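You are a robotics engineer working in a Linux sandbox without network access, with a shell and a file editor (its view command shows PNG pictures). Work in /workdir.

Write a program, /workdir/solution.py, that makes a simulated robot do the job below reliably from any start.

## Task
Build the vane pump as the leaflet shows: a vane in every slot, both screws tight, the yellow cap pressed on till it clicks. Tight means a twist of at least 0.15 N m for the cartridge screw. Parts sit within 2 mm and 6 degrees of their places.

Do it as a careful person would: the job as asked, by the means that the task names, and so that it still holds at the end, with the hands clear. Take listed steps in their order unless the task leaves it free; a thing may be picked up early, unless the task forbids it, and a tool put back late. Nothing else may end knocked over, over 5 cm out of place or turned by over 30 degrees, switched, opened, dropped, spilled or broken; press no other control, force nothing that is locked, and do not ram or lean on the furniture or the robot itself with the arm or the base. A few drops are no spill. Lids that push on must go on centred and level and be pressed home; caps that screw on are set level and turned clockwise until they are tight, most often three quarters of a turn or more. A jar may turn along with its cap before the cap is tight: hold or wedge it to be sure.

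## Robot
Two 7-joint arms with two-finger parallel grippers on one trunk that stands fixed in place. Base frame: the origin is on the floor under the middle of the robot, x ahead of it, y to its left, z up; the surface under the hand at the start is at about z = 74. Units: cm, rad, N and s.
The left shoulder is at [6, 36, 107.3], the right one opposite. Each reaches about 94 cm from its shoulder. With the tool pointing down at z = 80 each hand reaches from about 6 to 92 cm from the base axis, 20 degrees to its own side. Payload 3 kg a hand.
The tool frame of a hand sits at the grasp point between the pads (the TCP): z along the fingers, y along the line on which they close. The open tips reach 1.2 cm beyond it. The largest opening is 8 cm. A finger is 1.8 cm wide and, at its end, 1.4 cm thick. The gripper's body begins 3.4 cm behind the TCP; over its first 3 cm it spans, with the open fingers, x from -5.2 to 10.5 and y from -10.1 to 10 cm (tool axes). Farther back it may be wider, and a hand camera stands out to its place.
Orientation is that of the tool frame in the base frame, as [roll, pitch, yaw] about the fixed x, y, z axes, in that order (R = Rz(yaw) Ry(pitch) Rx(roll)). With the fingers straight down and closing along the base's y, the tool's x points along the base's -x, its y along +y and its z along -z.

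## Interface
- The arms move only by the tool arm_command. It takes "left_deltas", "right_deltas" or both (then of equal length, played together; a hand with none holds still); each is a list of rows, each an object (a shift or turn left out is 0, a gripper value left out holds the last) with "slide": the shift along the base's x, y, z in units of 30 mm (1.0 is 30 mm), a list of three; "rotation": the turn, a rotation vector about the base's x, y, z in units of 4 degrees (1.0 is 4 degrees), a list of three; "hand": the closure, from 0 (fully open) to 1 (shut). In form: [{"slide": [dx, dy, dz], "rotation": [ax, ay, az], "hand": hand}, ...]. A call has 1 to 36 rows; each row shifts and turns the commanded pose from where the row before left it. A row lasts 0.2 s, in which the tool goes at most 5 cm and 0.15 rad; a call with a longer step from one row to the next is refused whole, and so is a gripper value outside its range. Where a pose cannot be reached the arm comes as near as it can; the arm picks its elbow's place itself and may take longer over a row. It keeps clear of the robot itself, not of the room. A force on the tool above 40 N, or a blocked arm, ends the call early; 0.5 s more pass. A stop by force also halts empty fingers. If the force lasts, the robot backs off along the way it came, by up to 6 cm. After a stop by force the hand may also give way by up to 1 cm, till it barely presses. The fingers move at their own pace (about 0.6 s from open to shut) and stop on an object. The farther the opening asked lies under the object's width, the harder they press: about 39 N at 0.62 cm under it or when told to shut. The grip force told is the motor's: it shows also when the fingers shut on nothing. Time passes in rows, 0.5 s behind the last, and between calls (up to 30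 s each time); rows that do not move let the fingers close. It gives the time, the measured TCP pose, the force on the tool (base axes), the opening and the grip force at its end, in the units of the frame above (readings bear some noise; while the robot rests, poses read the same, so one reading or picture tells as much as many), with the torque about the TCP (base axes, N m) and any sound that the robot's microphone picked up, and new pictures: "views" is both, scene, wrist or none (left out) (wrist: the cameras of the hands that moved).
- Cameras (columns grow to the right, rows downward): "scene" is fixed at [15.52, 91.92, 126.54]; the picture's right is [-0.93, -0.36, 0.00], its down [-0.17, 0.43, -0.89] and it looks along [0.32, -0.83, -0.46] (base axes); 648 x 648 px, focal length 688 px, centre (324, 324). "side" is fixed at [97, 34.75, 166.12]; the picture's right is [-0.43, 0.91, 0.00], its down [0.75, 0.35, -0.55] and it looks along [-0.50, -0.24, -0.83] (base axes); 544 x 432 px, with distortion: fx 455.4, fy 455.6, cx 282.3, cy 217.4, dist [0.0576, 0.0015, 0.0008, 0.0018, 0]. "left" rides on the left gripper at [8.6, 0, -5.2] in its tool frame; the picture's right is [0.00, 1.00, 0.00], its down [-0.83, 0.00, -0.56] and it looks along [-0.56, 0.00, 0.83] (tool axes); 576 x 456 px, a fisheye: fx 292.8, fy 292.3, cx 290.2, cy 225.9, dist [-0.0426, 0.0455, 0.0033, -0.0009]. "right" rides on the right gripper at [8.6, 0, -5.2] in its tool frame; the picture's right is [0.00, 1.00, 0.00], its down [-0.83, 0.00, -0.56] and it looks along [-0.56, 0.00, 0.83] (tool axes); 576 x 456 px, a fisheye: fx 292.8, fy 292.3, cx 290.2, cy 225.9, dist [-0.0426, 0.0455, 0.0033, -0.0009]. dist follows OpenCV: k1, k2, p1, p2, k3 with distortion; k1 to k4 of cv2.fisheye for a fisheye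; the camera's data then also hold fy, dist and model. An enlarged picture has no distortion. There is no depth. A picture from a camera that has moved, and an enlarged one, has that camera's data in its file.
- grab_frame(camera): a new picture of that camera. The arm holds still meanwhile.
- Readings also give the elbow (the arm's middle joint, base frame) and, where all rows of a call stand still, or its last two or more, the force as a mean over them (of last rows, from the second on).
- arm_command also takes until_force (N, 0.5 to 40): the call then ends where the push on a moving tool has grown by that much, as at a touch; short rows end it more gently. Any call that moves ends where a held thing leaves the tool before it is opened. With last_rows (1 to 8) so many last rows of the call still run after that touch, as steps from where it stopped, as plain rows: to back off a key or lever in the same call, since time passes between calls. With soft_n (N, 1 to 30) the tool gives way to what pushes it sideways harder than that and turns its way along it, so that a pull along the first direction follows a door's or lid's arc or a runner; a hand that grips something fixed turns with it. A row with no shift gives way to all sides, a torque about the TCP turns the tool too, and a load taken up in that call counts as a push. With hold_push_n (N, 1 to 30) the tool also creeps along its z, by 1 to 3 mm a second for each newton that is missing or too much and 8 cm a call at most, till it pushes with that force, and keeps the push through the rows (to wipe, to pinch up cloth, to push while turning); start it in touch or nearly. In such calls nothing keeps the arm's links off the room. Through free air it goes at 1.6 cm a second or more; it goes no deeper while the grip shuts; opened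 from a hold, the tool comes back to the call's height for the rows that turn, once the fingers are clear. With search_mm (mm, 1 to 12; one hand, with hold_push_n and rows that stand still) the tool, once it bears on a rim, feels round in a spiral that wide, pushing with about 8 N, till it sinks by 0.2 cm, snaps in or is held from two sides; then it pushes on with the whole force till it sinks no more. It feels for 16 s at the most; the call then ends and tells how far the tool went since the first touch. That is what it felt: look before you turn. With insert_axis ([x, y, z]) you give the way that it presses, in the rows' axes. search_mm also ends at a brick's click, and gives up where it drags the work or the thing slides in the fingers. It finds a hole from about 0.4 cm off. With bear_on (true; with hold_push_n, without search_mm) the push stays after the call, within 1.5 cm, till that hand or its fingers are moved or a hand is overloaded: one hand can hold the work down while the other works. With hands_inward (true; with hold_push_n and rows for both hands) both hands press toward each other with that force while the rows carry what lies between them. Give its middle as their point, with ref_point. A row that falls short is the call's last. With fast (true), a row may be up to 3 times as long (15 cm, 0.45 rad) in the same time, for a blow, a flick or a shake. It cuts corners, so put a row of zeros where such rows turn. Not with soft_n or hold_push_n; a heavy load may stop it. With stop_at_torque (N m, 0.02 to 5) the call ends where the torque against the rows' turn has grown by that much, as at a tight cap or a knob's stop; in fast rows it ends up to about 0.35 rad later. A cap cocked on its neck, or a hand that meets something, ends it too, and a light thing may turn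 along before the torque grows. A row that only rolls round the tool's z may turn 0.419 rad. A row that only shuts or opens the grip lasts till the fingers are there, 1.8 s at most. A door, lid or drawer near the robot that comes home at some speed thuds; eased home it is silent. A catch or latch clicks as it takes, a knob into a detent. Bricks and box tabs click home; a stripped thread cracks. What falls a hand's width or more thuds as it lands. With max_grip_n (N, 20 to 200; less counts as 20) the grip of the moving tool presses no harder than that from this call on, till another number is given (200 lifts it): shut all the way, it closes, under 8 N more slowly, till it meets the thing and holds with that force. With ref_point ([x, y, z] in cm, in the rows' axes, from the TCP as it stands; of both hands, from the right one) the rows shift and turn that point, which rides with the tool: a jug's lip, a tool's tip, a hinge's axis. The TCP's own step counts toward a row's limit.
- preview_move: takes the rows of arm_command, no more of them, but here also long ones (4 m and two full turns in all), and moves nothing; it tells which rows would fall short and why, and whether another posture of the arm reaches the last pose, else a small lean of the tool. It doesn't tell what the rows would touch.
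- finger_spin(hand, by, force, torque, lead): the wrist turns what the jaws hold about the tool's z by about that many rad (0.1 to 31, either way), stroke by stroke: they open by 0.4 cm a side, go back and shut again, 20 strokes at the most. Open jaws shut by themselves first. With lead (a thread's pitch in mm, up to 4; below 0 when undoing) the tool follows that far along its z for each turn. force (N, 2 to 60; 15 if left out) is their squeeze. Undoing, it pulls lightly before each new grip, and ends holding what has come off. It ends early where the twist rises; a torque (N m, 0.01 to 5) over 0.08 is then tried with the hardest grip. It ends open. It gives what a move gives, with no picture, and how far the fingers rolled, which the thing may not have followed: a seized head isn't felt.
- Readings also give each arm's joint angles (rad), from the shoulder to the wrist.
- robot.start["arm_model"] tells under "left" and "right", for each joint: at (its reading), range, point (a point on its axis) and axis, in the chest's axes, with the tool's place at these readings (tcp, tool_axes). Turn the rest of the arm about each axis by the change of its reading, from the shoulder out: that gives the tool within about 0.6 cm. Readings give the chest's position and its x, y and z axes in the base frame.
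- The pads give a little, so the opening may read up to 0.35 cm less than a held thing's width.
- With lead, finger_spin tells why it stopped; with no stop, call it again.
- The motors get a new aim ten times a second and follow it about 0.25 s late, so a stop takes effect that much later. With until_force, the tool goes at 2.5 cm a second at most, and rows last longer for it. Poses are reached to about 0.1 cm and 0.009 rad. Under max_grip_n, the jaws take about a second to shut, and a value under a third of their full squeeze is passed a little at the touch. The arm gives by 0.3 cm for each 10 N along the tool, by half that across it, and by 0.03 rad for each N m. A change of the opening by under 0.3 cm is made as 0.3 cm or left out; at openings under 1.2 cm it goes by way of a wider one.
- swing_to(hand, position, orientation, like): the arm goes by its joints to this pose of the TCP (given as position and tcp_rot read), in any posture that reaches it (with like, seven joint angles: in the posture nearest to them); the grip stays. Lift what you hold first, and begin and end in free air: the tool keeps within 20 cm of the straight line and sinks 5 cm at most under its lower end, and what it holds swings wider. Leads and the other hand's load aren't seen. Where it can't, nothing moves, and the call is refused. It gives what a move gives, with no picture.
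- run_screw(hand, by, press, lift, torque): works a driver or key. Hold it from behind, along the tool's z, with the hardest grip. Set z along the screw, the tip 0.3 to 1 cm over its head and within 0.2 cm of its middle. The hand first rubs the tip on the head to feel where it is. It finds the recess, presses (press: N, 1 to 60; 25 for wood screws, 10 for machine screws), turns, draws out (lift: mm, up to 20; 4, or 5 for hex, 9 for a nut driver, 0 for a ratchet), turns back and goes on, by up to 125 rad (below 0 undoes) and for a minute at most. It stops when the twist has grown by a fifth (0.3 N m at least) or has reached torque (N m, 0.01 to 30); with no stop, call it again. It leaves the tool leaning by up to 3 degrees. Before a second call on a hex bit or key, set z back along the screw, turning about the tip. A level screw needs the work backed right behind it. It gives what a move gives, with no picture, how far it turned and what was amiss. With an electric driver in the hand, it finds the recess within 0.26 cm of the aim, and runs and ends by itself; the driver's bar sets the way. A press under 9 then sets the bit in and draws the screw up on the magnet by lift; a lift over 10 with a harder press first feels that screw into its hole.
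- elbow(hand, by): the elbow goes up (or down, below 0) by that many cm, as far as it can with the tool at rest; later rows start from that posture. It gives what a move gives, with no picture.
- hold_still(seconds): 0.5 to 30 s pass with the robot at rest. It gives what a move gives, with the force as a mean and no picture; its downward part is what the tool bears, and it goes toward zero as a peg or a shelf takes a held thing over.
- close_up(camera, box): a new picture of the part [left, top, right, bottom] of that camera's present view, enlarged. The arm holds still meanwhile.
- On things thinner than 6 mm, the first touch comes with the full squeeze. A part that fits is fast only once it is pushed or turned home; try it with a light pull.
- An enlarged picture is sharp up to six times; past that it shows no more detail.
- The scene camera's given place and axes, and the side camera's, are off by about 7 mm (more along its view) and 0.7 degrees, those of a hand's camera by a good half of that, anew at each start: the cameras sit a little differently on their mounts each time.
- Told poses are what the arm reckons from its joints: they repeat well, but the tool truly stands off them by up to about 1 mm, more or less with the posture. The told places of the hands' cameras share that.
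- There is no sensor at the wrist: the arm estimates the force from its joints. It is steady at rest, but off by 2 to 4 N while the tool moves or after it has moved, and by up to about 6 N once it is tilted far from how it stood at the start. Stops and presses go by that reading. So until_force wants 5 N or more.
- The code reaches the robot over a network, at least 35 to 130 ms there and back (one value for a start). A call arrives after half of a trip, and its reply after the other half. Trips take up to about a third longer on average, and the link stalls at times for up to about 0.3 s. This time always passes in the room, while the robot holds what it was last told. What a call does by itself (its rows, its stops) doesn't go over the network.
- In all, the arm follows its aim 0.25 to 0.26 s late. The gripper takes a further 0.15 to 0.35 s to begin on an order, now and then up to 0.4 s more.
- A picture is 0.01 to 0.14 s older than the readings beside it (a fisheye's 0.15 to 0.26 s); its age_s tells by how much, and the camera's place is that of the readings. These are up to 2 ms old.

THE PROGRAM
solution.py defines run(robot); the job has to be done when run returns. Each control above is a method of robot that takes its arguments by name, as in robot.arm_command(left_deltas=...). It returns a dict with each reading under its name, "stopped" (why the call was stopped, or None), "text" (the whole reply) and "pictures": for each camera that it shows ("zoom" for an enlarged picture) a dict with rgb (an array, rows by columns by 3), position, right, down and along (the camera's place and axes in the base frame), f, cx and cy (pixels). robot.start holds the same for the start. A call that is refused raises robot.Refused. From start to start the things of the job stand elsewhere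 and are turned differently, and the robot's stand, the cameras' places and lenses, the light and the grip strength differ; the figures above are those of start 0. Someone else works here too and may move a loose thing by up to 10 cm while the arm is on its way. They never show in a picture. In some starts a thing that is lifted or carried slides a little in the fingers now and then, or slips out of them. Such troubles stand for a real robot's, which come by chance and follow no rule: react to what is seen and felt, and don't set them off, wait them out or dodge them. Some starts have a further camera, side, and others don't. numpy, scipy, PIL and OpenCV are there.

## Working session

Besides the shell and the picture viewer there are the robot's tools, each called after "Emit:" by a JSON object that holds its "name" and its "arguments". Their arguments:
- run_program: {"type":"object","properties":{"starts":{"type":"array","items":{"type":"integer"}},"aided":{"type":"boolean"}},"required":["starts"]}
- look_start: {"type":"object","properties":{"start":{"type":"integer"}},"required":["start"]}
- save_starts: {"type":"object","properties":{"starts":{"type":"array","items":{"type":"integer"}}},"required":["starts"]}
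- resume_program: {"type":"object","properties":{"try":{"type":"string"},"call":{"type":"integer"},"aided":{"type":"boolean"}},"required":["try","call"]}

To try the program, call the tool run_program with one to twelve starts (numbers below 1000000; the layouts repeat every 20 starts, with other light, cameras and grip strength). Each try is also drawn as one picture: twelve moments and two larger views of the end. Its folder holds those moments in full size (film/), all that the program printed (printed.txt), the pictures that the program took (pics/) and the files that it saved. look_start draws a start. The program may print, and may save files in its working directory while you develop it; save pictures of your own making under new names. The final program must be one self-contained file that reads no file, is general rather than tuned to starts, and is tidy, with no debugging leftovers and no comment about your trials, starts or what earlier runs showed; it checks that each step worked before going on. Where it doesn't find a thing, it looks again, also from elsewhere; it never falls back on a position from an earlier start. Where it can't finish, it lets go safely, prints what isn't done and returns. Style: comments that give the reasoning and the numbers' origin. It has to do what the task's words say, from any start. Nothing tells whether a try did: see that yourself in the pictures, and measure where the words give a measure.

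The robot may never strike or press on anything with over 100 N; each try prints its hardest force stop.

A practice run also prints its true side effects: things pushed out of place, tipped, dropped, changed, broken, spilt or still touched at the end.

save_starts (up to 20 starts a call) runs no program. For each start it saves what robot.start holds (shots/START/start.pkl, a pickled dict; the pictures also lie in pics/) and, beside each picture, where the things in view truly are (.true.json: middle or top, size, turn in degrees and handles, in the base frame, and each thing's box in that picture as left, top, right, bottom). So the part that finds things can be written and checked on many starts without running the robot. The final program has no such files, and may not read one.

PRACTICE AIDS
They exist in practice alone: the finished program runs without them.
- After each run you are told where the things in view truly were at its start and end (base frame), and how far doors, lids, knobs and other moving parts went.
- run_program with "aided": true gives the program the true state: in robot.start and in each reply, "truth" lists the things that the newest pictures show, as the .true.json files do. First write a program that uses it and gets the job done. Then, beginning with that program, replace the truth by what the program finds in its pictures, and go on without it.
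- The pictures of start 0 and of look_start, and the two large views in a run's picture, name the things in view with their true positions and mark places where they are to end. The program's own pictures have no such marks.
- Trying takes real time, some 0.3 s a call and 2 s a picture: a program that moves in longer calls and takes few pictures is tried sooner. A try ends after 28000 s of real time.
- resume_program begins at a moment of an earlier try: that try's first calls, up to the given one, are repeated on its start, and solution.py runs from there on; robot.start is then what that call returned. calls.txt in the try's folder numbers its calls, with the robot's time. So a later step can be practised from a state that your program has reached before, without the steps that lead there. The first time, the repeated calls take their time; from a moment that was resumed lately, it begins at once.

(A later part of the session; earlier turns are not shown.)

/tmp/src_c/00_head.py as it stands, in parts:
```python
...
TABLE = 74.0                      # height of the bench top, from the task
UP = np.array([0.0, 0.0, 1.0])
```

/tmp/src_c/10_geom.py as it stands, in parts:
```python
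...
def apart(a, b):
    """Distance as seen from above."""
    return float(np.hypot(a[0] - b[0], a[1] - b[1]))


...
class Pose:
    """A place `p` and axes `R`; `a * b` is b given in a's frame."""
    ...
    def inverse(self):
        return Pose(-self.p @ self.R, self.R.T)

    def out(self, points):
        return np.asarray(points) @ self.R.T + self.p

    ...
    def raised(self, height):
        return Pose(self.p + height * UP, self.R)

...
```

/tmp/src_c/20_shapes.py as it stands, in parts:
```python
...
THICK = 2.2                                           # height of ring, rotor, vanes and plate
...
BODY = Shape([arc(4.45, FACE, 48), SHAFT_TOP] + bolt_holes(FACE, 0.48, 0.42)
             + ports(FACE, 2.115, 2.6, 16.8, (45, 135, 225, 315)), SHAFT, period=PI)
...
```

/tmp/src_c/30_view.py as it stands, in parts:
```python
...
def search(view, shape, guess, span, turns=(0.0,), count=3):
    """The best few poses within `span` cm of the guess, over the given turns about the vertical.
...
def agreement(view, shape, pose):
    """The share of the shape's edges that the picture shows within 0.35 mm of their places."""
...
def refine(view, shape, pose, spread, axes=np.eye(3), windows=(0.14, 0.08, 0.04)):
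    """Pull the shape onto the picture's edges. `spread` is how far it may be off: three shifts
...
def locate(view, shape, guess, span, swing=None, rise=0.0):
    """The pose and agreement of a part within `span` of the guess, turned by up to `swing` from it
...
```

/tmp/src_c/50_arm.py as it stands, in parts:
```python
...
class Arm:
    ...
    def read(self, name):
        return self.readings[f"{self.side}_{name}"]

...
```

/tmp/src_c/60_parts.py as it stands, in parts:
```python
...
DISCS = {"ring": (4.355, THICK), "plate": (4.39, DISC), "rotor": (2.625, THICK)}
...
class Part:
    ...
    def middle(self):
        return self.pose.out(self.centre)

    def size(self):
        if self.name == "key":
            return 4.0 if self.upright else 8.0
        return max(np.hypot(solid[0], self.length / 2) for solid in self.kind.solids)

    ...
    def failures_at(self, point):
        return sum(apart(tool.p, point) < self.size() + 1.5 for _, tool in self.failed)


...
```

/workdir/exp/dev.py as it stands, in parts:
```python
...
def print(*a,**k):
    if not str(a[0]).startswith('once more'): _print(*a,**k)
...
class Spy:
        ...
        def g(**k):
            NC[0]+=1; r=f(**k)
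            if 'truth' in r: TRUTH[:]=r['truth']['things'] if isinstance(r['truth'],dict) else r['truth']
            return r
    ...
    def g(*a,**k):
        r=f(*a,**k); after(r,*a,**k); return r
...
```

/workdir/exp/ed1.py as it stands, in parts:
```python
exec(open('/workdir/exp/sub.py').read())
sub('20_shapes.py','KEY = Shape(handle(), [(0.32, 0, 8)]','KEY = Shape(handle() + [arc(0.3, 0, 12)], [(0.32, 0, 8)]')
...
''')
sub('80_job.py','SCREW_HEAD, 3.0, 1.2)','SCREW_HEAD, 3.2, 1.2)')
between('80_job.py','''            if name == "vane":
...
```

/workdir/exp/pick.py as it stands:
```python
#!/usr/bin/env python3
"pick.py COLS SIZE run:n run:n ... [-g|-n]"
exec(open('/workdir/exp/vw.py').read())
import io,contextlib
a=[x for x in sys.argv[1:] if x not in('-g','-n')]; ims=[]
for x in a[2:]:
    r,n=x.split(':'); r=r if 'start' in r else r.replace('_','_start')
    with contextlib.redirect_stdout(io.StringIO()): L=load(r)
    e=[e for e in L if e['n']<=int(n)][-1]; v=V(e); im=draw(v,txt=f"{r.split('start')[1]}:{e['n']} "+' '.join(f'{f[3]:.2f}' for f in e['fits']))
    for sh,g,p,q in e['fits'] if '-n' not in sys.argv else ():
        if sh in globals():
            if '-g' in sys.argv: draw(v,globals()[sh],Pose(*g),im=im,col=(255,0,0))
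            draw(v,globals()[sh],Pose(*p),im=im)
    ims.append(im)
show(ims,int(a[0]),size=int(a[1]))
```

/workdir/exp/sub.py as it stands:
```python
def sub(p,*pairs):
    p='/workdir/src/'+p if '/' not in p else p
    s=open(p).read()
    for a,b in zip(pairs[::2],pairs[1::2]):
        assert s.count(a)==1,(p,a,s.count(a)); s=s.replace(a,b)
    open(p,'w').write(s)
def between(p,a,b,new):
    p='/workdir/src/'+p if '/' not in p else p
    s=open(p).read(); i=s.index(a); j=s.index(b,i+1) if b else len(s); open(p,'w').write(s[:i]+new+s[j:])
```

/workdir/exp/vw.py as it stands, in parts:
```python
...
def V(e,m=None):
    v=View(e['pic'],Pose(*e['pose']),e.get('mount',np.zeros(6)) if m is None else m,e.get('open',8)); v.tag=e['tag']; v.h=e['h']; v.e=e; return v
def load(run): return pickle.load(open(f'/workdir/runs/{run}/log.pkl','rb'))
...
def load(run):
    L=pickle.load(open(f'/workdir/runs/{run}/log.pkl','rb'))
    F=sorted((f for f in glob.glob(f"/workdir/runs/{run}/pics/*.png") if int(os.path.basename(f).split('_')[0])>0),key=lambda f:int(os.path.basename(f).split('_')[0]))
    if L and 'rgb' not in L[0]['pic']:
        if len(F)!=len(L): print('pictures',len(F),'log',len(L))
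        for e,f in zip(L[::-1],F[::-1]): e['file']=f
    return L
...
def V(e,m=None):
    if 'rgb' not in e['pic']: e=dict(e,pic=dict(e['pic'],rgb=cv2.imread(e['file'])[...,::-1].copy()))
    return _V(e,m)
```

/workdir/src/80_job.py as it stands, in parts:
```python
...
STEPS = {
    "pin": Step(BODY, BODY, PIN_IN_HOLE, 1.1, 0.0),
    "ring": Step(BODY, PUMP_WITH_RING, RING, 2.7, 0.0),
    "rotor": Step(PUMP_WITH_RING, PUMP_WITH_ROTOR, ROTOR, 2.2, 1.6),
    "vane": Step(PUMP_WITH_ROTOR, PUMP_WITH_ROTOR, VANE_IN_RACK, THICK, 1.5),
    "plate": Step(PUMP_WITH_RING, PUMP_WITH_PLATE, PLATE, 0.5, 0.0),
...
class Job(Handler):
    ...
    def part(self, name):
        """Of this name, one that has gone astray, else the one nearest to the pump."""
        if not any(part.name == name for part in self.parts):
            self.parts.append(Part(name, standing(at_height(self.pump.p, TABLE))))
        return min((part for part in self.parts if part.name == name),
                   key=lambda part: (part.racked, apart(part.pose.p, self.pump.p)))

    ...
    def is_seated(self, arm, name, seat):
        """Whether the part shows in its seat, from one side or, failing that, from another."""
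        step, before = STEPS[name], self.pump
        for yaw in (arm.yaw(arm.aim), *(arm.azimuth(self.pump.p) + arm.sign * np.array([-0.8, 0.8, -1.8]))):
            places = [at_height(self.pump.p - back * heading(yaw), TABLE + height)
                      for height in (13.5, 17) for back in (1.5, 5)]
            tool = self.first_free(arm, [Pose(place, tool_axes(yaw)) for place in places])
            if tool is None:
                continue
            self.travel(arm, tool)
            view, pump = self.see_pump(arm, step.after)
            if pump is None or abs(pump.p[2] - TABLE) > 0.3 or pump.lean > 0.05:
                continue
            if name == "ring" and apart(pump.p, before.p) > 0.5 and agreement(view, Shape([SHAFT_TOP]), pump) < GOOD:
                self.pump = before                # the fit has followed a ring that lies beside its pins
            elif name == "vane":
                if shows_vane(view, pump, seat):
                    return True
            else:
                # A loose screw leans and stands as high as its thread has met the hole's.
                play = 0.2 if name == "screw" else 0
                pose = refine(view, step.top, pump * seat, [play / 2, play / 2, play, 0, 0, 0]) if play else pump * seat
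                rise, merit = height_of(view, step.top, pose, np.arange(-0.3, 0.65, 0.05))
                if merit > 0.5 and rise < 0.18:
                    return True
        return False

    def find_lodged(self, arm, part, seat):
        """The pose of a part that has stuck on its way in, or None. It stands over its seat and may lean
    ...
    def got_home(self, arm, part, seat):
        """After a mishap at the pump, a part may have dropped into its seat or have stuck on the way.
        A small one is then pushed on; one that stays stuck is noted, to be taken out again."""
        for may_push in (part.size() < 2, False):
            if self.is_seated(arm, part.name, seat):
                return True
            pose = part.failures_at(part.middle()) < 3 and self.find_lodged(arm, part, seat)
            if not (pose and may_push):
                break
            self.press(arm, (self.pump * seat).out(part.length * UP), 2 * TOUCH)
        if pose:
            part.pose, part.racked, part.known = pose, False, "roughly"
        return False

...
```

```bash
cd /workdir; grep -n "=== step 15" -A400 runs/044_start5/out.txt | grep -v " arm_ " | cut -c1-140 | sed -n 36,70p; timeout 100 python3 exp/pick.py 4 450 044_5:354 044_5:360 044_5:380 044_5:383 044_10:300 044_10:303 044_15:600 044_18:445 -n; for s in 0 10 15; do echo == $s; grep -n "=== step 15" -A200 runs/044_start$s/out.txt | grep "PUMP_WITH_PLATE\|lodged\|seated\|TROUBLE\|take\|DROP\|===" | cut -c1-140 | head -24; done
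```

```text
447-[427]  strays#403 []
448-[427]  strays#406 []
449-[427]  strays#409 []
450-[427]  strays#412 []
451-[427]  strays#418 []
452-[427]  strays#421 []
453-[427]  strays#424 []
454-[427]  strays#427 []
480-[490]  strays#436 []
481-[490]  strays#439 []
482-[490]  strays#442 []
483-[490]  strays#445 []
484-[490]  strays#448 []
485-[490]  strays#451 []
486-[490]  strays#454 []
487-[490]  strays#457 []
488-[490]  strays#460 []
489-[490]  strays#466 []
490-[490]  strays#469 []
491-[490]  strays#472 []
492-[490]  strays#475 []
493-[490]  strays#478 []
494-[490]  strays#481 []
495-[490]  strays#484 []
496-[490]  strays#487 []
497-[490]  strays#490 []
501-[495] TROUBLE the plate is nowhere to be seen
503-[498]  locate#498 PUMP_WITH_PLATE [59.91  1.18 74.26] y97.5 l4.0 d=[-0.51 -0.05  0.26] q=0.80
505-[501]  locate#501 PUMP_WITH_PLATE [59.89  1.17 74.29] y96.8 l3.8 d=[-0.49 -0.    0.29] q=0.67
507-[504]  locate#504 PUMP_WITH_PLATE [60.01  1.18 74.23] y97.6 l3.6 d=[-0.31 -0.03  0.23] q=0.95
509-[507]  locate#507 PUMP_WITH_PLATE [60.28  0.98 74.01] y97.9 l1.4 d=[-0.14 -0.22  0.01] q=0.37
510-[507]  seated plate False
513-[513]  locate#510 PLATE [60.28  1.18 80.1 ] y97.5 l0.0 d=[-0.15 -0.02  0.  ] q=0.47
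514-[513]  locate#510 PLATE [60.35  1.19 80.25] y97.7 l0.0 d=[-0.07 -0.01  0.  ] q=0.43
515-[513]  locate#510 PLATE [60.36  1.24 80.4 ] y98.3 l0.0 d=[-0.06  0.04  0.  ] q=0.42
== 0
264:[240] === step 15 plate sim 374.4 real 444
271-[246]  take plate exactly left cost 0.1 yaw -0.36 tilt 0.00 w 4.18
285-[262] DROP plate [ 0.15 -0.14  0.  ] -0.04 high 0.46
289-[267]  locate#267 PUMP_WITH_PLATE [47.   15.41 74.01] y95.7 l0.1 d=[-0.09  0.06  0.01] q=0.61
291-[267]  seated plate True
292-[267] === step 16 bush sim 407.1 real 493
305-[275]  take bush exactly right cost 0.4 yaw 0.27 tilt 0.00 w 2.55
315-[287]  locate#287 PUMP_WITH_PLATE [47.06 15.47 73.91] y96.5 l0.0 d=[ 0.05  0.05 -0.09] q=0.83
320-[291] DROP bush [ 0.19 -0.15  0.  ] -0.0 high 1.63
324-[296]  locate#296 PUMP_WITH_PLATE [47.09 15.48 73.9 ] y96.5 l0.1 d=[ 0.03  0.01 -0.1 ] q=0.95
326-[296]  seated bush True
327-[296] === step 17 screw sim 452.7 real 551
334-[302]  take screw exactly right cost 0.5 yaw 2.39 tilt 0.00 w 1.24
359-[326]  take screw exactly left cost 1.2 yaw -2.30 tilt 0.75 w 1.24
376-[344] DROP screw [-0.03  0.21  0.  ] -0.0 high 3.22
391-[358]  seated screw False
392-[358] TROUBLE the screw doesn't show in its seat
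405-[370]  seated screw False
431-[376]  lodged screw None
449-[382]  take screw exactly right cost 5.1 yaw 3.08 tilt 0.60 w 4.70
== 10
267:[245] === step 15 plate sim 385.1 real 437
274-[251]  take plate exactly right cost 0.1 yaw 0.02 tilt 0.00 w 4.18
292-[271] DROP plate [-0.02 -0.26  0.  ] 0.1 high 0.51
296-[276]  locate#276 PUMP_WITH_PLATE [49.43 -2.6  74.47] y-176.7 l1.9 d=[-0.11 -0.04  0.47] q=0.94
298-[279]  locate#279 PUMP_WITH_PLATE [49.47 -2.49 74.36] y-176.7 l1.7 d=[-0.15  0.22  0.36] q=0.42
300-[282]  locate#282 PUMP_WITH_PLATE [49.45 -2.66 74.49] y-176.7 l1.9 d=[-0.17  0.05  0.49] q=0.88
302-[285]  locate#285 PUMP_WITH_PLATE [49.01 -2.34 74.06] y177.7 l0.9 d=[-0.63  0.43  0.06] q=0.34
303-[285]  seated plate False
304-[285] TROUBLE the plate doesn't show in its seat
306-[288]  locate#288 PUMP_WITH_PLATE [48.99 -2.32 74.07] y177.9 l0.8 d=[-0.65  0.45  0.07] q=0.31
308-[291]  locate#291 PUMP_WITH_PLATE [49.45 -2.56 74.42] y-177.0 l1.4 d=[-0.18  0.2   0.42] q=0.47
310-[294]  locate#294 PUMP_WITH_PLATE [49.44 -2.66 74.49] y-176.7 l1.9 d=[-0.14 -0.19  0.49] q=0.86
312-[297]  locate#297 PUMP_WITH_PLATE [49.05 -2.34 74.11] y177.3 l1.0 d=[-0.58  0.42  0.11] q=0.30
313-[297]  seated plate False
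321-[303]  lodged plate [ 0.07 -0.    0.45] y-0.0 l0.0
322-[303]  take plate roughly left cost 0.0 yaw -0.57 tilt 0.00 w 4.18
344-[323]  take plate exactly left cost 0.2 yaw -1.20 tilt 0.00 w 4.18
380-[363] TROUBLE the plate has shifted in the fingers
394-[375]  take plate exactly left cost 0.0 yaw -0.51 tilt 0.00 w 4.18
429-[414] TROUBLE the plate has shifted in the fingers
443-[426]  take plate exactly left cost 0.0 yaw -0.52 tilt 0.00 w 4.18
467-[453] TROUBLE the plate has shifted in the fingers
== 15
650:[562] === step 15 plate sim 884.0 real 1047
665-[577]  take plate exactly right cost 0.2 yaw -1.01 tilt 0.00 w 4.18
682-[596] DROP plate [-0.19  0.27  0.  ] 0.1 high 1.08
686-[601]  locate#601 PUMP_WITH_PLATE [ 32.54 -13.74  74.21] y-138.3 l3.8 d=[ 0.05 -0.11  0.21] q=0.95
688-[604]  locate#604 PUMP_WITH_PLATE [ 32.56 -13.75  74.19] y-138.3 l3.7 d=[ 0.09 -0.43  0.19] q=0.97
690-[607]  locate#607 PUMP_WITH_PLATE [ 32.67 -13.93  74.21] y-138.5 l4.4 d=[ 0.18 -0.6   0.21] q=0.93
692-[610]  locate#610 PUMP_WITH_PLATE [ 32.48 -13.79  74.22] y-138.9 l3.2 d=[-0.09 -0.35  0.22] q=0.67
693-[610]  seated plate False
694-[610] TROUBLE the plate doesn't show in its seat
696-[613]  locate#613 PUMP_WITH_PLATE [ 32.49 -13.79  74.23] y-139.1 l3.5 d=[ 0.04 -0.38  0.23] q=0.64
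698-[616]  locate#616 PUMP_WITH_PLATE [ 32.55 -13.73  74.18] y-138.4 l3.6 d=[ 0.08 -0.34  0.18] q=0.98
700-[619]  locate#619 PUMP_WITH_PLATE [ 32.64 -13.94  74.2 ] y-138.5 l4.3 d=[ 0.16 -0.61  0.2 ] q=0.93
702-[622]  locate#622 PUMP_WITH_PLATE [ 32.5  -13.83  74.26] y-139.4 l3.8 d=[-0.05 -0.38  0.26] q=0.67
703-[622]  seated plate False
711-[628]  lodged plate None
791-[739] TROUBLE the plate is nowhere to be seen
793-[742]  locate#742 PUMP_WITH_PLATE [ 32.62 -13.8   74.18] y-138.4 l4.0 d=[ 0.13 -0.41  0.18] q=0.94
795-[745]  locate#745 PUMP_WITH_PLATE [ 32.55 -13.72  74.19] y-138.4 l3.7 d=[ 0.01 -0.37  0.19] q=0.98
797-[748]  locate#748 PUMP_WITH_PLATE [ 32.66 -13.9   74.2 ] y-138.5 l4.3 d=[ 0.18 -0.61  0.2 ] q=0.92
799-[751]  locate#751 PUMP_WITH_PLATE [ 32.4  -13.77  74.21] y-138.4 l3.8 d=[-0.17 -0.35  0.21] q=0.85
800-[751]  seated plate False
808-[757]  lodged plate None
```

View /workdir/m1.png

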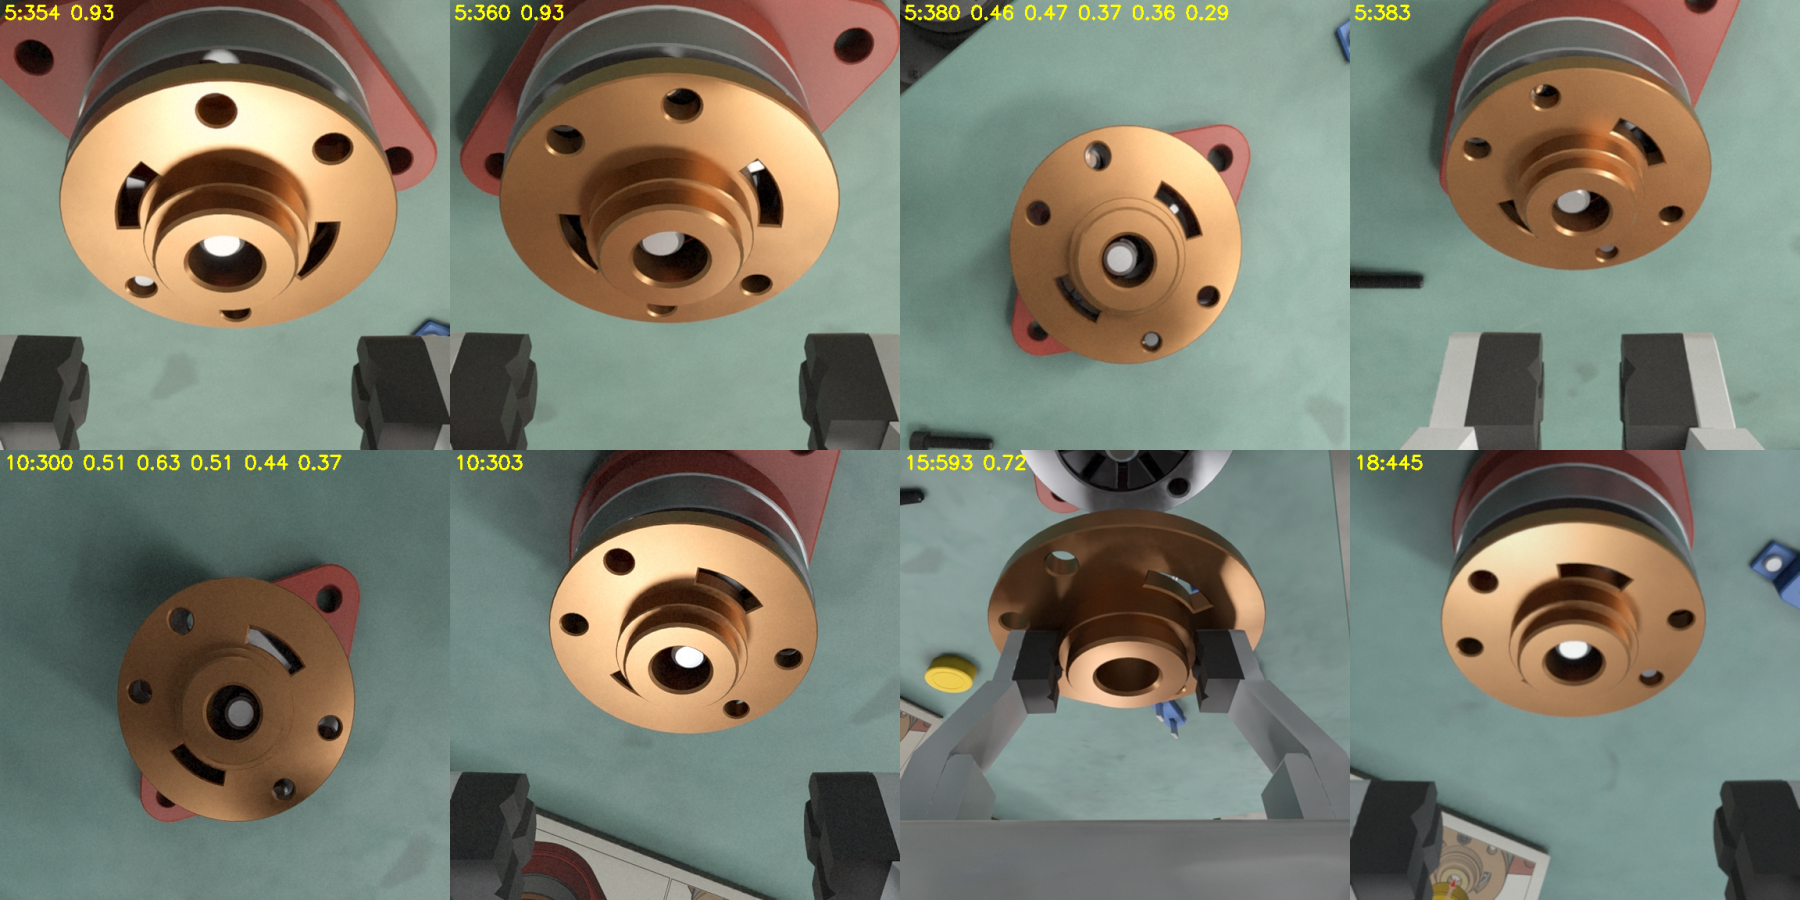

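```bash
cd /workdir; cat > exp/l2.py <<'E'
exec(open('/workdir/exp/vw.py').read())
import re,io,contextlib
cv2.setNumThreads(1)
for run in sorted(glob.glob('/workdir/runs/044_*')):
    run=os.path.basename(run)
    if not os.path.isdir(f'/workdir/runs/{run}'): continue
    with contextlib.redirect_stdout(io.StringIO()): L=load(run)
    done=set()
    for t in open(f'/workdir/runs/{run}/out.txt'):
        m=re.match(r'\[(\d+)\]  lodged (plate|ring|rotor) (.*)',t)
        if not m or m.group(2) in done: continue
        n,name=int(m.group(1)),m.group(2); done.add(name)
        i=[k for k,e in enumerate(L) if e['n']<=n][-1]; above,aslant=V(L[i-1]),V(L[i])
        step=STEPS[name]; goal=Pose(*L[i-1]['fits'][0][1]).raised(-.3); top=THICK*UP; fits=[]
        for rise in np.arange(0.3, step.entry + 0.4, 0.15):
            pose, merit = locate(above, step.top, goal.raised(rise), 0.5, 0.1, 0.3)
            leaning = refine(aslant, step.top, pose, [0.05, 0.05, 0, 0.05, 0.05, 0])
            fits.append((min(merit, agreement(aslant, step.top, leaning)) - apart(leaning.out(top), pose.out(top)), pose,merit,leaning))
        q,p,mm,l=max(fits,key=lambda f:f[0]); r=goal.inverse()*p
        print(run,n,name,'was',m.group(3),'| now %.2f (%.2f)'%(q,mm),r.p,'yaw %.1f lean %.1f %.1f'%(np.degrees(r.yaw),np.degrees(r.lean),np.degrees(l.lean)))
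E
timeout 300 python3 exp/l2.py; python3 - <<'E'
import re,glob,numpy as np,collections
D=collections.defaultdict(list)
for f in glob.glob('/workdir/runs/03[36]_*/out.txt'):
    T=open(f).read().split('\n')
    for i,t in enumerate(T):
        m=re.search(r'seated (\w+) True',t)
        if m:
            l=next(x for x in T[i::-1] if re.search(r'locate#\d+ (PUMP|BODY)',x)); g=re.search(r'\[\s*(\S+)\s+(\S+)\s+([\d.]+)\s*\] y\S+ l(\S+)',l[l.index('locate'):])
            D[m.group(1)].append((float(g.group(3))-74,float(g.group(4))))
for k,v in D.items():
    v=np.array(v); print(k,len(v),'z',np.round(np.percentile(v[:,0],[0,5,50,95,100]),2),'lean',np.percentile(v[:,1],[50,90,97,100]))
E
grep -n "=== step 15" -A200 runs/044_start10/out.txt | sed -n 56,120p | cut -c1-150 | grep -v " arm_ .*e=\[[^]]*\] r=" ; timeout 100 python3 exp/pick.py 3 450 044_10:312 044_10:340 044_10:363 -n
```

```text
044_start10 303 plate was [ 0.07 -0.    0.45] y-0.0 l0.0 | now 0.71 (0.75) [ 0.096 -0.01   0.514] yaw 0.1 lean 1.9 2.0
044_start13 272 ring was None | now 0.81 (0.93) [ 0.304 -0.279  1.866] yaw -5.9 lean 13.8 13.5
044_start13 491 plate was None | now 0.24 (0.43) [0.217 0.366 0.656] yaw 6.1 lean 3.0 2.5
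044_start15 306 ring was None | now 0.87 (0.94) [-0.378  0.002  1.973] yaw 3.6 lean 12.3 12.1
044_start15 628 plate was None | now 0.63 (0.73) [0.087 0.073 0.196] yaw 1.1 lean 4.2 4.0
044_start16 192 ring was [-0.02 -0.17  2.7 ] y-5.8 l0.0 | now 0.85 (0.97) [-0.064 -0.16   2.757] yaw -5.8 lean 1.3 0.3
044_start16 467 plate was None | now 0.19 (0.36) [ 0.116 -0.071  0.655] yaw -0.8 lean 0.5 0.8
044_start18 227 ring was [0.22 0.22 2.7 ] y-5.1 l0.0 | now 0.83 (0.89) [0.199 0.231 2.739] yaw -5.2 lean 0.9 0.5
044_start18 445 plate was None | now 0.73 (0.81) [-0.019  0.116  0.279] yaw -0.0 lean 4.2 4.2
044_start2 307 ring was None | now 0.88 (0.92) [-0.077 -0.079  2.032] yaw -1.0 lean 11.4 11.3
044_start2 550 plate was None | now 0.83 (0.93) [ 0.375 -0.145  0.54 ] yaw -6.9 lean 9.7 9.7
044_start5 192 ring was None | now 0.27 (0.46) [ 0.497 -0.377  1.896] yaw -7.5 lean 6.3 6.7
044_start5 383 plate was None | now 0.66 (0.83) [-0.065  0.149  0.245] yaw 0.1 lean 3.9 4.1
044_start7 341 plate was [ 0.02 -0.05  0.6 ] y-0.2 l0.0 | now 0.60 (0.78) [ 0.028 -0.052  0.494] yaw -0.2 lean 0.6 1.0
044_start9 385 plate was None | now 0.78 (0.82) [-0.01  -0.039  0.592] yaw -7.3 lean 7.3 7.5
pin 48 z [-0.09 -0.09 -0.02  0.02  0.04] lean [0.1   0.3   0.359 0.5  ]
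ring 24 z [-0.07 -0.05 -0.02  0.03  0.06] lean [0.1   0.3   0.362 0.5  ]
rotor 24 z [-0.04 -0.03  0.02  0.07  0.07] lean [0.2 0.3 0.3 0.3]
vane 240 z [-0.07 -0.04  0.01  0.07  0.28] lean [0.2 0.4 0.6 0.8]
plate 24 z [-0.13 -0.12 -0.06  0.01  0.05] lean [0.1   0.3   0.431 0.5  ]
bush 24 z [-0.11 -0.1  -0.05  0.    0.01] lean [0.1  0.27 0.4  0.4 ]
screw 48 z [-0.12 -0.1  -0.04  0.03  0.04] lean [0.2   0.43  0.559 0.7  ]
cap 22 z [-0.08 -0.06 -0.01  0.04  0.07] lean [0.1 0.7 0.7 0.7]
322-[303]  take plate roughly left cost 0.0 yaw -0.57 tilt 0.00 w 4.18
332-[312]  set_down [57. 13. 74.] y-176.8 l0.0 tilt -0.00
339-[320]  locate#320 PLATE [56.91 12.99 74.  ] y-177.0 l0.0 d=[-0.02  0.04  0.  ] q=0.83
340-[320]   guess#320 plate racked=False mid=[56.91 12.99 75.1 ] lean=0 q=0.00 cover=0.93
342-[323]  locate#323 PLATE [56.84 12.99 74.  ] y-178.0 l0.0 d=[-0.07 -0.    0.  ] q=0.63
343-[323]  found plate exactly  [56.91 12.99 74.  ] y-177.0 l0.0
344-[323]  take plate exactly left cost 0.2 yaw -1.20 tilt 0.00 w 4.18
346-[326]  locate#326 PLATE [56.88 12.99 74.  ] y-177.0 l0.0 d=[-0.03 -0.    0.  ] q=0.75
351-[332]  height#332 PLATE rise=0.00 q=0.74
354-[336]  locate#336 PUMP_WITH_RING [49.51 -2.46 74.  ] y177.1 l0.5 d=[-0.13  0.3   0.  ] q=0.70
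355-[337]  height#337 PLATE rise=0.00 q=0.74
364-[347]  locate#347 PUMP_WITH_RING [49.32 -2.39 74.02] y178.7 l0.2 d=[-0.15  0.03  0.02] q=0.65
365-[348]  height#348 PLATE rise=-0.05 q=0.48
378-[362]  locate#362 PUMP_WITH_RING [49.3  -2.18 74.02] y177.1 l0.2 d=[-0.03  0.19  0.02] q=0.62
379-[363]  height#363 PLATE rise=-0.05 q=0.41
380-[363] TROUBLE the plate has shifted in the fingers
382-[364]  set_down [57. 13. 74.] y-135.0 l0.0 tilt 0.00
```

View /workdir/m1.png

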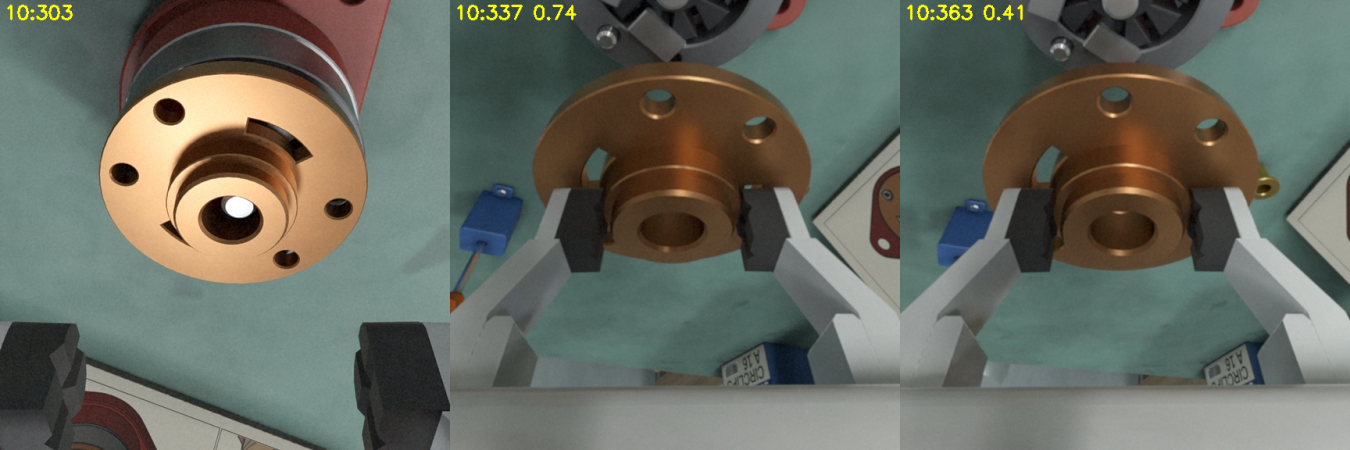

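```bash
cd /workdir; python3 - <<'E'
exec(open('/workdir/exp/sub.py').read())
sub('80_job.py',
'''        for rise in np.arange(0.3, step.entry + 0.4, 0.15):
            pose, merit = locate(above, step.top, goal.raised(rise), 0.5, 0.1)
            leaning = refine(aslant, step.top, pose, [0.05, 0.05, 0, 0.05, 0.05, 0])
            fits.append((min(merit, agreement(aslant, step.top, leaning)) - apart(leaning.out(top), pose.p), pose))
''','''        play = 0.3 * (part.name in DISCS)         # these are wide enough to show their lean from above
        for rise in np.arange(0.3, step.entry + 0.4, 0.15):
            pose, merit = locate(above, step.top, goal.raised(rise), 0.5 + play, 0.1 + play / 2, play)
            leaning = refine(aslant, step.top, pose, [0.05, 0.05, 0, 0.05, 0.05, 0])
            shift = apart(leaning.out(top), pose.out(top))
            fits.append((min(merit, agreement(aslant, step.top, leaning)) - shift, pose))
''',
'''            if pump is None or abs(pump.p[2] - TABLE) > 0.3 or pump.lean > 0.05:
                continue
''','''            # The fit is good to 0.15 cm and 0.015 rad; a plate that rests on one pin leans by 0.07 rad.
            if pump is None or abs(pump.p[2] - TABLE) > 0.2 or pump.lean > 0.03:
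                continue
''',
'''        """After a mishap at the pump, a part may have dropped into its seat or have stuck on the way.
        A small one is then pushed on; one that stays stuck is noted, to be taken out again."""
        for may_push in (part.size() < 2, False):
            if self.is_seated(arm, part.name, seat):
                return True
            pose = part.failures_at(part.middle()) < 3 and self.find_lodged(arm, part, seat)
            if not (pose and may_push):
                break
''','''        """After a mishap at the pump, a part may have dropped into its seat or have stuck on the way.
        A small one that has entered is then pushed on; any other is noted, to be taken out again."""
        for may_push in (part.size() < 2, False):
            if self.is_seated(arm, part.name, seat):
                return True
            pose = part.failures_at(part.middle()) < 3 and self.find_lodged(arm, part, seat)
            if not (pose and may_push and pose.p[2] < (self.pump * seat).p[2] + STEPS[part.name].entry - 0.2):
                break
''')
s=open('/workdir/exp/l2.py').read().replace('0.5, 0.1, 0.3)','0.8, 0.25, 0.3)'); open('/workdir/exp/l2.py','w').write(s)
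E
timeout 500 python3 exp/l2.py
```

```text
044_start10 303 plate was [ 0.07 -0.    0.45] y-0.0 l0.0 | now 0.71 (0.75) [ 0.096 -0.01   0.514] yaw 0.1 lean 1.9 2.0
044_start13 272 ring was None | now 0.81 (0.92) [ 0.304 -0.278  1.866] yaw -5.9 lean 13.8 13.5
044_start13 491 plate was None | now 0.53 (0.60) [0.143 0.339 0.747] yaw 8.5 lean 8.6 9.8
044_start15 306 ring was None | now 0.87 (0.94) [-0.378  0.002  1.973] yaw 3.6 lean 12.3 12.1
044_start15 628 plate was None | now 0.63 (0.73) [0.087 0.073 0.196] yaw 1.1 lean 4.2 4.0
044_start16 192 ring was [-0.02 -0.17  2.7 ] y-5.8 l0.0 | now 0.85 (0.97) [-0.064 -0.16   2.757] yaw -5.8 lean 1.3 0.3
044_start16 467 plate was None | now 0.15 (0.41) [ 0.125 -0.088  0.574] yaw -0.9 lean 0.8 3.6
044_start18 227 ring was [0.22 0.22 2.7 ] y-5.1 l0.0 | now 0.83 (0.89) [0.199 0.231 2.739] yaw -5.2 lean 0.9 0.5
044_start18 445 plate was None | now 0.73 (0.81) [-0.019  0.116  0.279] yaw -0.0 lean 4.2 4.2
044_start2 307 ring was None | now 0.88 (0.92) [-0.077 -0.079  2.032] yaw -1.0 lean 11.4 11.3
044_start2 550 plate was None | now 0.83 (0.93) [ 0.375 -0.145  0.54 ] yaw -6.9 lean 9.7 9.7
044_start5 192 ring was None | now 0.83 (0.94) [ 0.446 -0.41   1.962] yaw -7.0 lean 13.0 12.6
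044_start5 383 plate was None | now 0.66 (0.83) [-0.065  0.149  0.245] yaw 0.1 lean 3.9 4.1
044_start7 341 plate was [ 0.02 -0.05  0.6 ] y-0.2 l0.0 | now 0.60 (0.78) [ 0.028 -0.052  0.494] yaw -0.2 lean 0.6 1.0
044_start9 385 plate was None | now 0.78 (0.83) [-0.01  -0.041  0.597] yaw -7.2 lean 7.3 7.5
```

```bash
cd /workdir; grep -n "=== step 5" -A400 runs/044_start4/out.txt | grep -v " arm_ .*e=\[[^]]*\] r=\|guess#\|locate#\|strays" | cut -c1-150 | head -70
```

```text
315:[272] === step 5 vane sim 437.3 real 505
316-[272]  take vane exactly left cost 2.2 yaw -1.57 tilt 0.00 w 0.35
326-[284]  height#284 VANE rise=0.05 q=0.90
330-[287] DROP vane [ 0.13 -0.25  0.  ] -0.03 high 2.18
342-[302]  seated vane False
343-[302] TROUBLE the vane doesn't show in its seat
352-[314]  seated vane False
371-[320]  lodged vane None
381-[326]  found vane exactly  [45.84  6.49 80.  ] y-106.3 l90.0
382-[326]  take vane exactly right cost 3.8 yaw 2.86 tilt 0.86 w 1.14
389-[333] TROUBLE the fingers met something at the vane
402-[342]  found vane exactly  [43.67  6.88 80.  ] y-107.0 l90.0
403-[342]  take vane exactly right cost 4.4 yaw 2.84 tilt 0.86 w 1.14
418-[357] TROUBLE the jaws didn't close on the vane as they should
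431-[366]  found vane exactly  [43.6   6.73 80.  ] y-83.0 l90.0
432-[366]  take vane exactly left cost 5.9 yaw 0.12 tilt 0.86 w 1.14
435-[369] TROUBLE the vane isn't where it was seen
445-[375]  found vane roughly  [43.62  6.45 80.  ] y-74.1 l90.0
446-[375]  take vane roughly left cost 4.0 yaw -2.86 tilt 0.60 w 1.14
458-[386] TROUBLE the jaws didn't close on the vane as they should
470-[393]  found vane roughly  [42.23  6.03 80.  ] y-72.4 l90.0
471-[393]  take vane roughly right cost 4.2 yaw 0.31 tilt 0.60 w 1.14
481-[402] TROUBLE the jaws didn't close on the vane as they should
482-[402] GAVE UP
483-[402] === END sim 658.7 real 734
```

```bash
cd /workdir; sed -n 382,482p runs/044_start4/out.txt | grep -v "guess#\|strays" | cut -c1-200 | head -80; timeout 100 python3 exp/pick.py 4 420 044_4:329 044_4:345 044_4:360 044_4:369 044_4:372 044_4:389 044_4:390 044_4:393 -n
```

```text
[326]  take vane exactly right cost 3.8 yaw 2.86 tilt 0.86 w 1.14
[327]    l arm_ n5  t=515.3 p=[ 42.21   8.96 111.01] e=[0.14 0.11 0.01] r=[0 0 2] F=[-1.3, 0.8, 1.3] Tz=-0.08 o=1.3 g=0.0
[328]    l arm_ n15  t=519.0 p=[ 32.07  62.07 110.94] e=[ 0.07  0.07 -0.06] r=[-2  0  2] F=[-0.3, -0.4, 0.4] Tz=-0.2 o=1.3 g=0.0
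[329]    r arm_ n29  t=526.0 p=[40.75  8.05 87.79] e=[-0.01  0.07 -0.05] r=[ 4 -3 -2] F=[1.4, 3.0, 1.5] Tz=-0.39 o=2.39 g=0.1
[331]  locate#331 VANE [45.65  6.16 80.  ] y-112.7 l90.0 d=[-0.19 -0.33  0.  ] q=0.70
[332]    r arm_ n1  t=528.2 p=[43.53  7.19 84.75] e=[-0.03  0.16 -0.09] r=[ 2 -5 -4] F=[1.3, 3.1, 2.1] Tz=-0.5 o=2.39 g=0.1
[333]    r arm_ n6 {'until_force': 8} t=530.2 p=[43.5   7.21 82.31] e=[-0.06  0.18  0.47] r=[ 5 -6  1] F=[1.3, 2.8, 3.0] Tz=-0.45 o=2.39 g=0.1 STOP stopped in row 6 (right hand): the force on the tool
[333] TROUBLE the fingers met something at the vane
[334]    r arm_ n4  t=531.6 p=[43.53  7.09 88.28] e=[ 0.03 -0.12 -0.03] r=[-1  3 -2] F=[1.8, 3.7, 1.5] Tz=-0.55 o=2.39 g=0.1
[335]    r arm_ n6  t=533.4 p=[ 43.57   7.1  111.03] e=[ 0.07 -0.11  0.03] r=[-1  4 -3] F=[1.6, 3.9, 1.2] Tz=-0.58 o=2.39 g=0.1
[336]    r arm_ n26  t=539.3 p=[ 32.   -62.02 110.96] e=[ 0.   -0.02 -0.04] r=[ 1 -7 -5] F=[1.6, 0.6, 1.7] Tz=-0.18 o=2.39 g=0.2
[337]    l arm_ n21  t=544.2 p=[49.28  3.15 89.47] e=[ 0.12  0.   -0.02] r=[4 2 5] F=[0.0, 0.5, 1.2] Tz=0.05 o=1.3 g=0.1
[339]  locate#339 VANE [43.6   8.62 79.8 ] y-66.8 l0.0 d=[-1.04  2.03  0.  ] q=0.69
[339]  locate#339 VANE [43.67  6.88 80.  ] y-107.0 l90.0 d=[-1.4  -0.72  0.  ] q=0.56
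[339]  locate#339 VANE [43.68  5.42 80.4 ] y72.7 l90.0 d=[-1.38 -2.18  0.  ] q=0.77
[340]    l arm_ n5  t=549.1 p=[40.12  9.34 88.77] e=[ 0.18  0.04 -0.03] r=[-1  1 -2] F=[-2.0, 0.8, 0.6] Tz=-0.08 o=1.3 g=0.1
[342]  locate#342 VANE [43.73  6.94 80.  ] y-110.5 l90.0 d=[0.07 0.06 0.  ] q=0.50
[342]  found vane exactly  [43.67  6.88 80.  ] y-107.0 l90.0
[342]  take vane exactly right cost 4.4 yaw 2.84 tilt 0.86 w 1.14
[343]    l arm_ n5  t=552.4 p=[ 40.07   9.35 111.02] e=[0.13 0.05 0.02] r=[-2 -1  0] F=[-1.3, 0.4, 1.1] Tz=-0.15 o=1.3 g=0.2
[344]    l arm_ n15  t=556.8 p=[ 32.12  61.97 110.99] e=[ 0.12 -0.03 -0.01] r=[0 0 2] F=[-0.6, -1.0, 1.5] Tz=-0.14 o=1.3 g=0.0
[345]    r arm_ n29  t=563.3 p=[38.6   8.36 87.75] e=[-0.   -0.07 -0.09] r=[-1 -1 -3] F=[1.2, 4.0, 2.0] Tz=-0.55 o=2.39 g=0.0
[347]  locate#347 VANE [43.78  7.   80.  ] y-107.9 l90.0 d=[0.12 0.12 0.  ] q=0.69
[348]    r arm_ n1  t=565.5 p=[41.62  7.62 84.83] e=[-0.01 -0.07 -0.01] r=[-6  0 -6] F=[0.0, 4.1, 2.9] Tz=-0.43 o=2.39 g=0.1
[349]    r arm_ n6 {'until_force': 8} t=567.3 p=[41.64  7.62 81.73] e=[ 0.01 -0.07 -0.11] r=[-5  0 -7] F=[0.5, 3.1, 2.6] Tz=-0.43 o=2.39 g=0.1
[350]    r arm_ n1  t=568.1 p=[41.65  7.61 81.85] e=[ 0.02 -0.08  0.01] r=[-5 -1  3] F=[1.1, 3.7, 1.4] Tz=-0.5 o=2.39 g=0.0
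[351]    r arm_ n1  t=568.9 p=[41.67  7.75 81.9 ] e=[0.04 0.06 0.06] r=[2 5 4] F=[1.2, 3.0, 1.6] Tz=-0.41 o=2.39 g=0.0
[352]    r arm_ n1  t=569.7 p=[41.56  7.73 81.83] e=[-0.07  0.04 -0.01] r=[ 9  0 -4] F=[1.8, 3.8, 2.4] Tz=-0.54 o=2.39 g=0.0
[353]    r arm_ n1  t=570.6 p=[41.65  7.65 81.83] e=[ 0.02 -0.04 -0.01] r=[-4  0  3] F=[1.5, 3.6, 2.1] Tz=-0.34 o=2.39 g=0.0
[354]    r arm_ n9 {'until_force': 6} t=572.6 p=[41.69  7.64 81.29] e=[ 0.06 -0.05  0.65] r=[-4  0  2] F=[0.9, 3.2, 3.6] Tz=-0.46 o=2.39 g=0.1 STOP stopped in row 7 (right hand): the force on the tool
[355]    r arm_ n1  t=573.5 p=[41.68  7.64 81.38] e=[-0.01 -0.    0.02] r=[0 0 1] F=[0.7, 3.4, 2.8] Tz=-0.4 o=2.39 g=0.0
[356]    r arm_ n1  t=574.9 p=[41.68  7.64 81.38] e=[-0.01 -0.    0.02] r=[0 0 1] F=[0.7, 3.4, 2.6] Tz=-0.4 o=0.0 g=35.0
[357]    r arm_ n1  t=576.1 p=[41.68  7.64 81.38] e=[-0.01 -0.    0.02] r=[0 0 1] F=[0.6, 3.3, 2.5] Tz=-0.4 o=2.29 g=0.0
[357] TROUBLE the jaws didn't close on the vane as they should
[358]    r arm_ n4  t=577.5 p=[41.66  7.63 87.39] e=[-0.03 -0.01  0.03] r=[-1  0 -1] F=[1.3, 3.7, 1.7] Tz=-0.45 o=2.29 g=0.1
[359]    r arm_ n6  t=579.4 p=[ 41.69   7.61 110.98] e=[ 0.   -0.03 -0.02] r=[1 4 1] F=[1.9, 4.3, 1.6] Tz=-0.61 o=2.29 g=0.0
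[360]    r arm_ n26  t=585.2 p=[ 31.94 -61.92 110.95] e=[-0.06  0.08 -0.05] r=[ 2 -6 -4] F=[0.3, 0.9, 0.3] Tz=-0.14 o=2.29 g=0.1
[361]    l arm_ n20  t=590.6 p=[47.3   3.83 89.58] e=[ 0.09 -0.01  0.08] r=[-1  1  3] F=[0.4, 0.2, 1.7] Tz=0.06 o=1.3 g=0.0
[363]  locate#363 VANE [42.16  7.04 79.8 ] y179.8 l0.0 d=[-0.57 -0.29  0.  ] q=0.55
[363]  locate#363 VANE [43.6   6.73 80.  ] y-83.0 l90.0 d=[ 0.52 -1.65  0.  ] q=0.54
[363]  locate#363 VANE [44.09  7.73 80.4 ] y79.5 l90.0 d=[ 1.02 -0.65  0.  ] q=0.51
[364]    l arm_ n5  t=595.5 p=[40.    8.7  88.82] e=[ 0.14 -0.03  0.02] r=[2 1 4] F=[-1.5, -0.1, 1.8] Tz=-0.1 o=1.3 g=0.0
[366]  locate#366 VANE [43.58  6.68 80.  ] y-83.3 l90.0 d=[-0.02 -0.06  0.  ] q=0.62
[366]  found vane exactly  [43.6   6.73 80.  ] y-83.0 l90.0
[366]  take vane exactly left cost 5.9 yaw 0.12 tilt 0.86 w 1.14
[367]    l arm_ n11  t=600.1 p=[46.83  7.1  87.89] e=[ 0.16 -0.01  0.05] r=[-2  1  3] F=[0.3, 1.5, 1.1] Tz=0.08 o=2.29 g=0.1
[369]  locate#369 VANE [42.2   6.45 80.  ] y-77.7 l90.0 d=[ 0.78 -0.01  0.  ] q=0.36
[369] TROUBLE the vane isn't where it was seen
[370]    l arm_ n9  t=603.9 p=[47.05  3.   89.63] e=[ 0.12 -0.04  0.14] r=[ 2  3 -2] F=[-0.1, 0.3, 1.4] Tz=0.09 o=2.29 g=0.0
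[372]  locate#372 VANE [42.17  6.94 79.8 ] y-0.6 l0.0 d=[-0.33  0.34  0.  ] q=0.76
[372]  locate#372 VANE [43.62  6.45 80.  ] y-74.1 l90.0 d=[ 1.25 -1.24  0.  ] q=0.60
[372]  locate#372 VANE [42.17  6.93 80.4 ] y178.2 l90.0 d=[-0.2  -0.76  0.  ] q=0.51
[373]    l arm_ n5  t=608.9 p=[40.03  8.29 88.88] e=[ 0.1  -0.01  0.08] r=[ 1 -1  0] F=[-0.4, 0.6, 2.2] Tz=-0.1 o=2.29 g=0.1
[375]  locate#375 VANE [43.6   6.79 80.  ] y-72.6 l90.0 d=[-0.02  0.34  0.  ] q=0.61
[375]  found vane roughly  [43.62  6.45 80.  ] y-74.1 l90.0
[375]  take vane roughly left cost 4.0 yaw -2.86 tilt 0.60 w 1.14
[376]    l arm_ n19  t=615.1 p=[39.61  5.19 88.06] e=[ 0.14 -0.08  0.18] r=[-3 -1  0] F=[-1.5, -2.2, 1.8] Tz=0.18 o=3.3 g=0.1
[377]    l arm_ n1  t=615.9 p=[41.72  5.8  85.02] e=[ 0.08 -0.09  0.14] r=[-1  0  3] F=[-2.3, -1.3, 2.4] Tz=0.05 o=3.3 g=0.1
[378]    l arm_ n6 {'until_force': 8} t=617.7 p=[41.78  5.85 82.03] e=[ 0.14 -0.04  0.15] r=[-3 -1  2] F=[-1.2, -1.9, 3.3] Tz=0.22 o=3.3 g=0.1
[379]    l arm_ n1  t=618.6 p=[41.61  5.84 81.93] e=[-0.03 -0.05  0.05] r=[-3 -1  2] F=[-1.3, -1.9, 2.8] Tz=0.19 o=3.3 g=0.1
[380]    l arm_ n1  t=619.4 p=[41.71  5.94 81.91] e=[0.07 0.05 0.03] r=[5 5 3] F=[-1.5, -2.1, 2.8] Tz=0.19 o=3.3 g=0.0
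[381]    l arm_ n1  t=620.2 p=[41.61  5.9  81.81] e=[-0.03  0.01 -0.07] r=[-3 -1 -8] F=[-1.8, -2.3, 3.6] Tz=0.19 o=3.3 g=0.0
[382]    l arm_ n1  t=621.0 p=[41.68  5.83 81.9 ] e=[ 0.04 -0.06  0.02] r=[-3 -1  2] F=[-2.2, -2.0, 3.0] Tz=0.23 o=3.3 g=0.1
[383]    l arm_ n9 {'until_force': 6} t=622.9 p=[41.67  5.78 81.48] e=[ 0.03 -0.11  0.8 ] r=[ 2 -2  2] F=[-1.3, -1.4, 2.6] Tz=0.29 o=3.3 g=0.0 STOP stopped in row 6 (left hand): the force on the tool 
[384]    l arm_ n1  t=623.7 p=[41.74  5.83 81.58] e=[0.07 0.05 0.03] r=[0 0 0] F=[-1.1, -1.8, 2.5] Tz=0.28 o=3.3 g=0.1
[385]    l arm_ n1  t=624.9 p=[41.74  5.83 81.58] e=[0.07 0.05 0.03] r=[0 0 0] F=[-1.1, -1.8, 2.4] Tz=0.28 o=0.0 g=34.9
[386]    l arm_ n1  t=626.1 p=[41.74  5.83 81.58] e=[0.07 0.05 0.03] r=[0 0 0] F=[-1.1, -1.8, 2.5] Tz=0.27 o=3.3 g=0.0
[386] TROUBLE the jaws didn't close on the vane as they should
[387]    l arm_ n4  t=627.6 p=[41.69  5.86 87.53] e=[ 0.02  0.08 -0.02] r=[-1  2  0] F=[-2.4, -1.9, 1.4] Tz=0.21 o=3.3 g=0.1
[388]    l arm_ n18  t=631.8 p=[46.96  2.66 89.64] e=[-0.    0.1  -0.01] r=[0 0 2] F=[-0.4, 0.7, 1.1] Tz=-0.01 o=3.3 g=0.0
[390]  locate#390 VANE [42.2  6.9 79.8] y1.2 l0.0 d=[-0.37  0.75  0.  ] q=0.75
[390]  locate#390 VANE [42.23  6.03 80.  ] y-72.4 l90.0 d=[-0.03 -1.18  0.  ] q=0.68
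[390]  locate#390 VANE [42.09  6.54 80.4 ] y-145.1 l90.0 d=[-0.18 -0.67  0.  ] q=0.51
[391]    l arm_ n5  t=636.7 p=[38.58  7.99 88.81] e=[-0.03  0.07  0.01] r=[-1 -4 -2] F=[-0.3, -0.6, 2.1] Tz=-0.05 o=3.3 g=0.0
[393]  locate#393 VANE [42.17  6.03 80.  ] y-66.9 l90.0 d=[-0.06 -0.    0.  ] q=0.52
[393]  locate#393 VANE [41.68  6.34 80.4 ] y-145.7 l90.0 d=[-0.41 -0.21  0.  ] q=0.51
[393]  found vane roughly  [42.23  6.03 80.  ] y-72.4 l90.0
[393]  take vane roughly right cost 4.2 yaw 0.31 tilt 0.60 w 1.14
[394]    l arm_ n5  t=639.7 p=[ 38.5    8.02 111.04] e=[-0.11  0.1   0.04] r=[-3 -4 -2] F=[-0.8, 0.5, 2.0] Tz=-0.07 o=3.3 g=0.2
[395]    l arm_ n15  t=644.1 p=[ 32.13  62.01 111.03] e=[0.13 0.01 0.03] r=[-2  3 -1] F=[-1.5, -0.2, 1.3] Tz=-0.03 o=3.3 g=0.1
```

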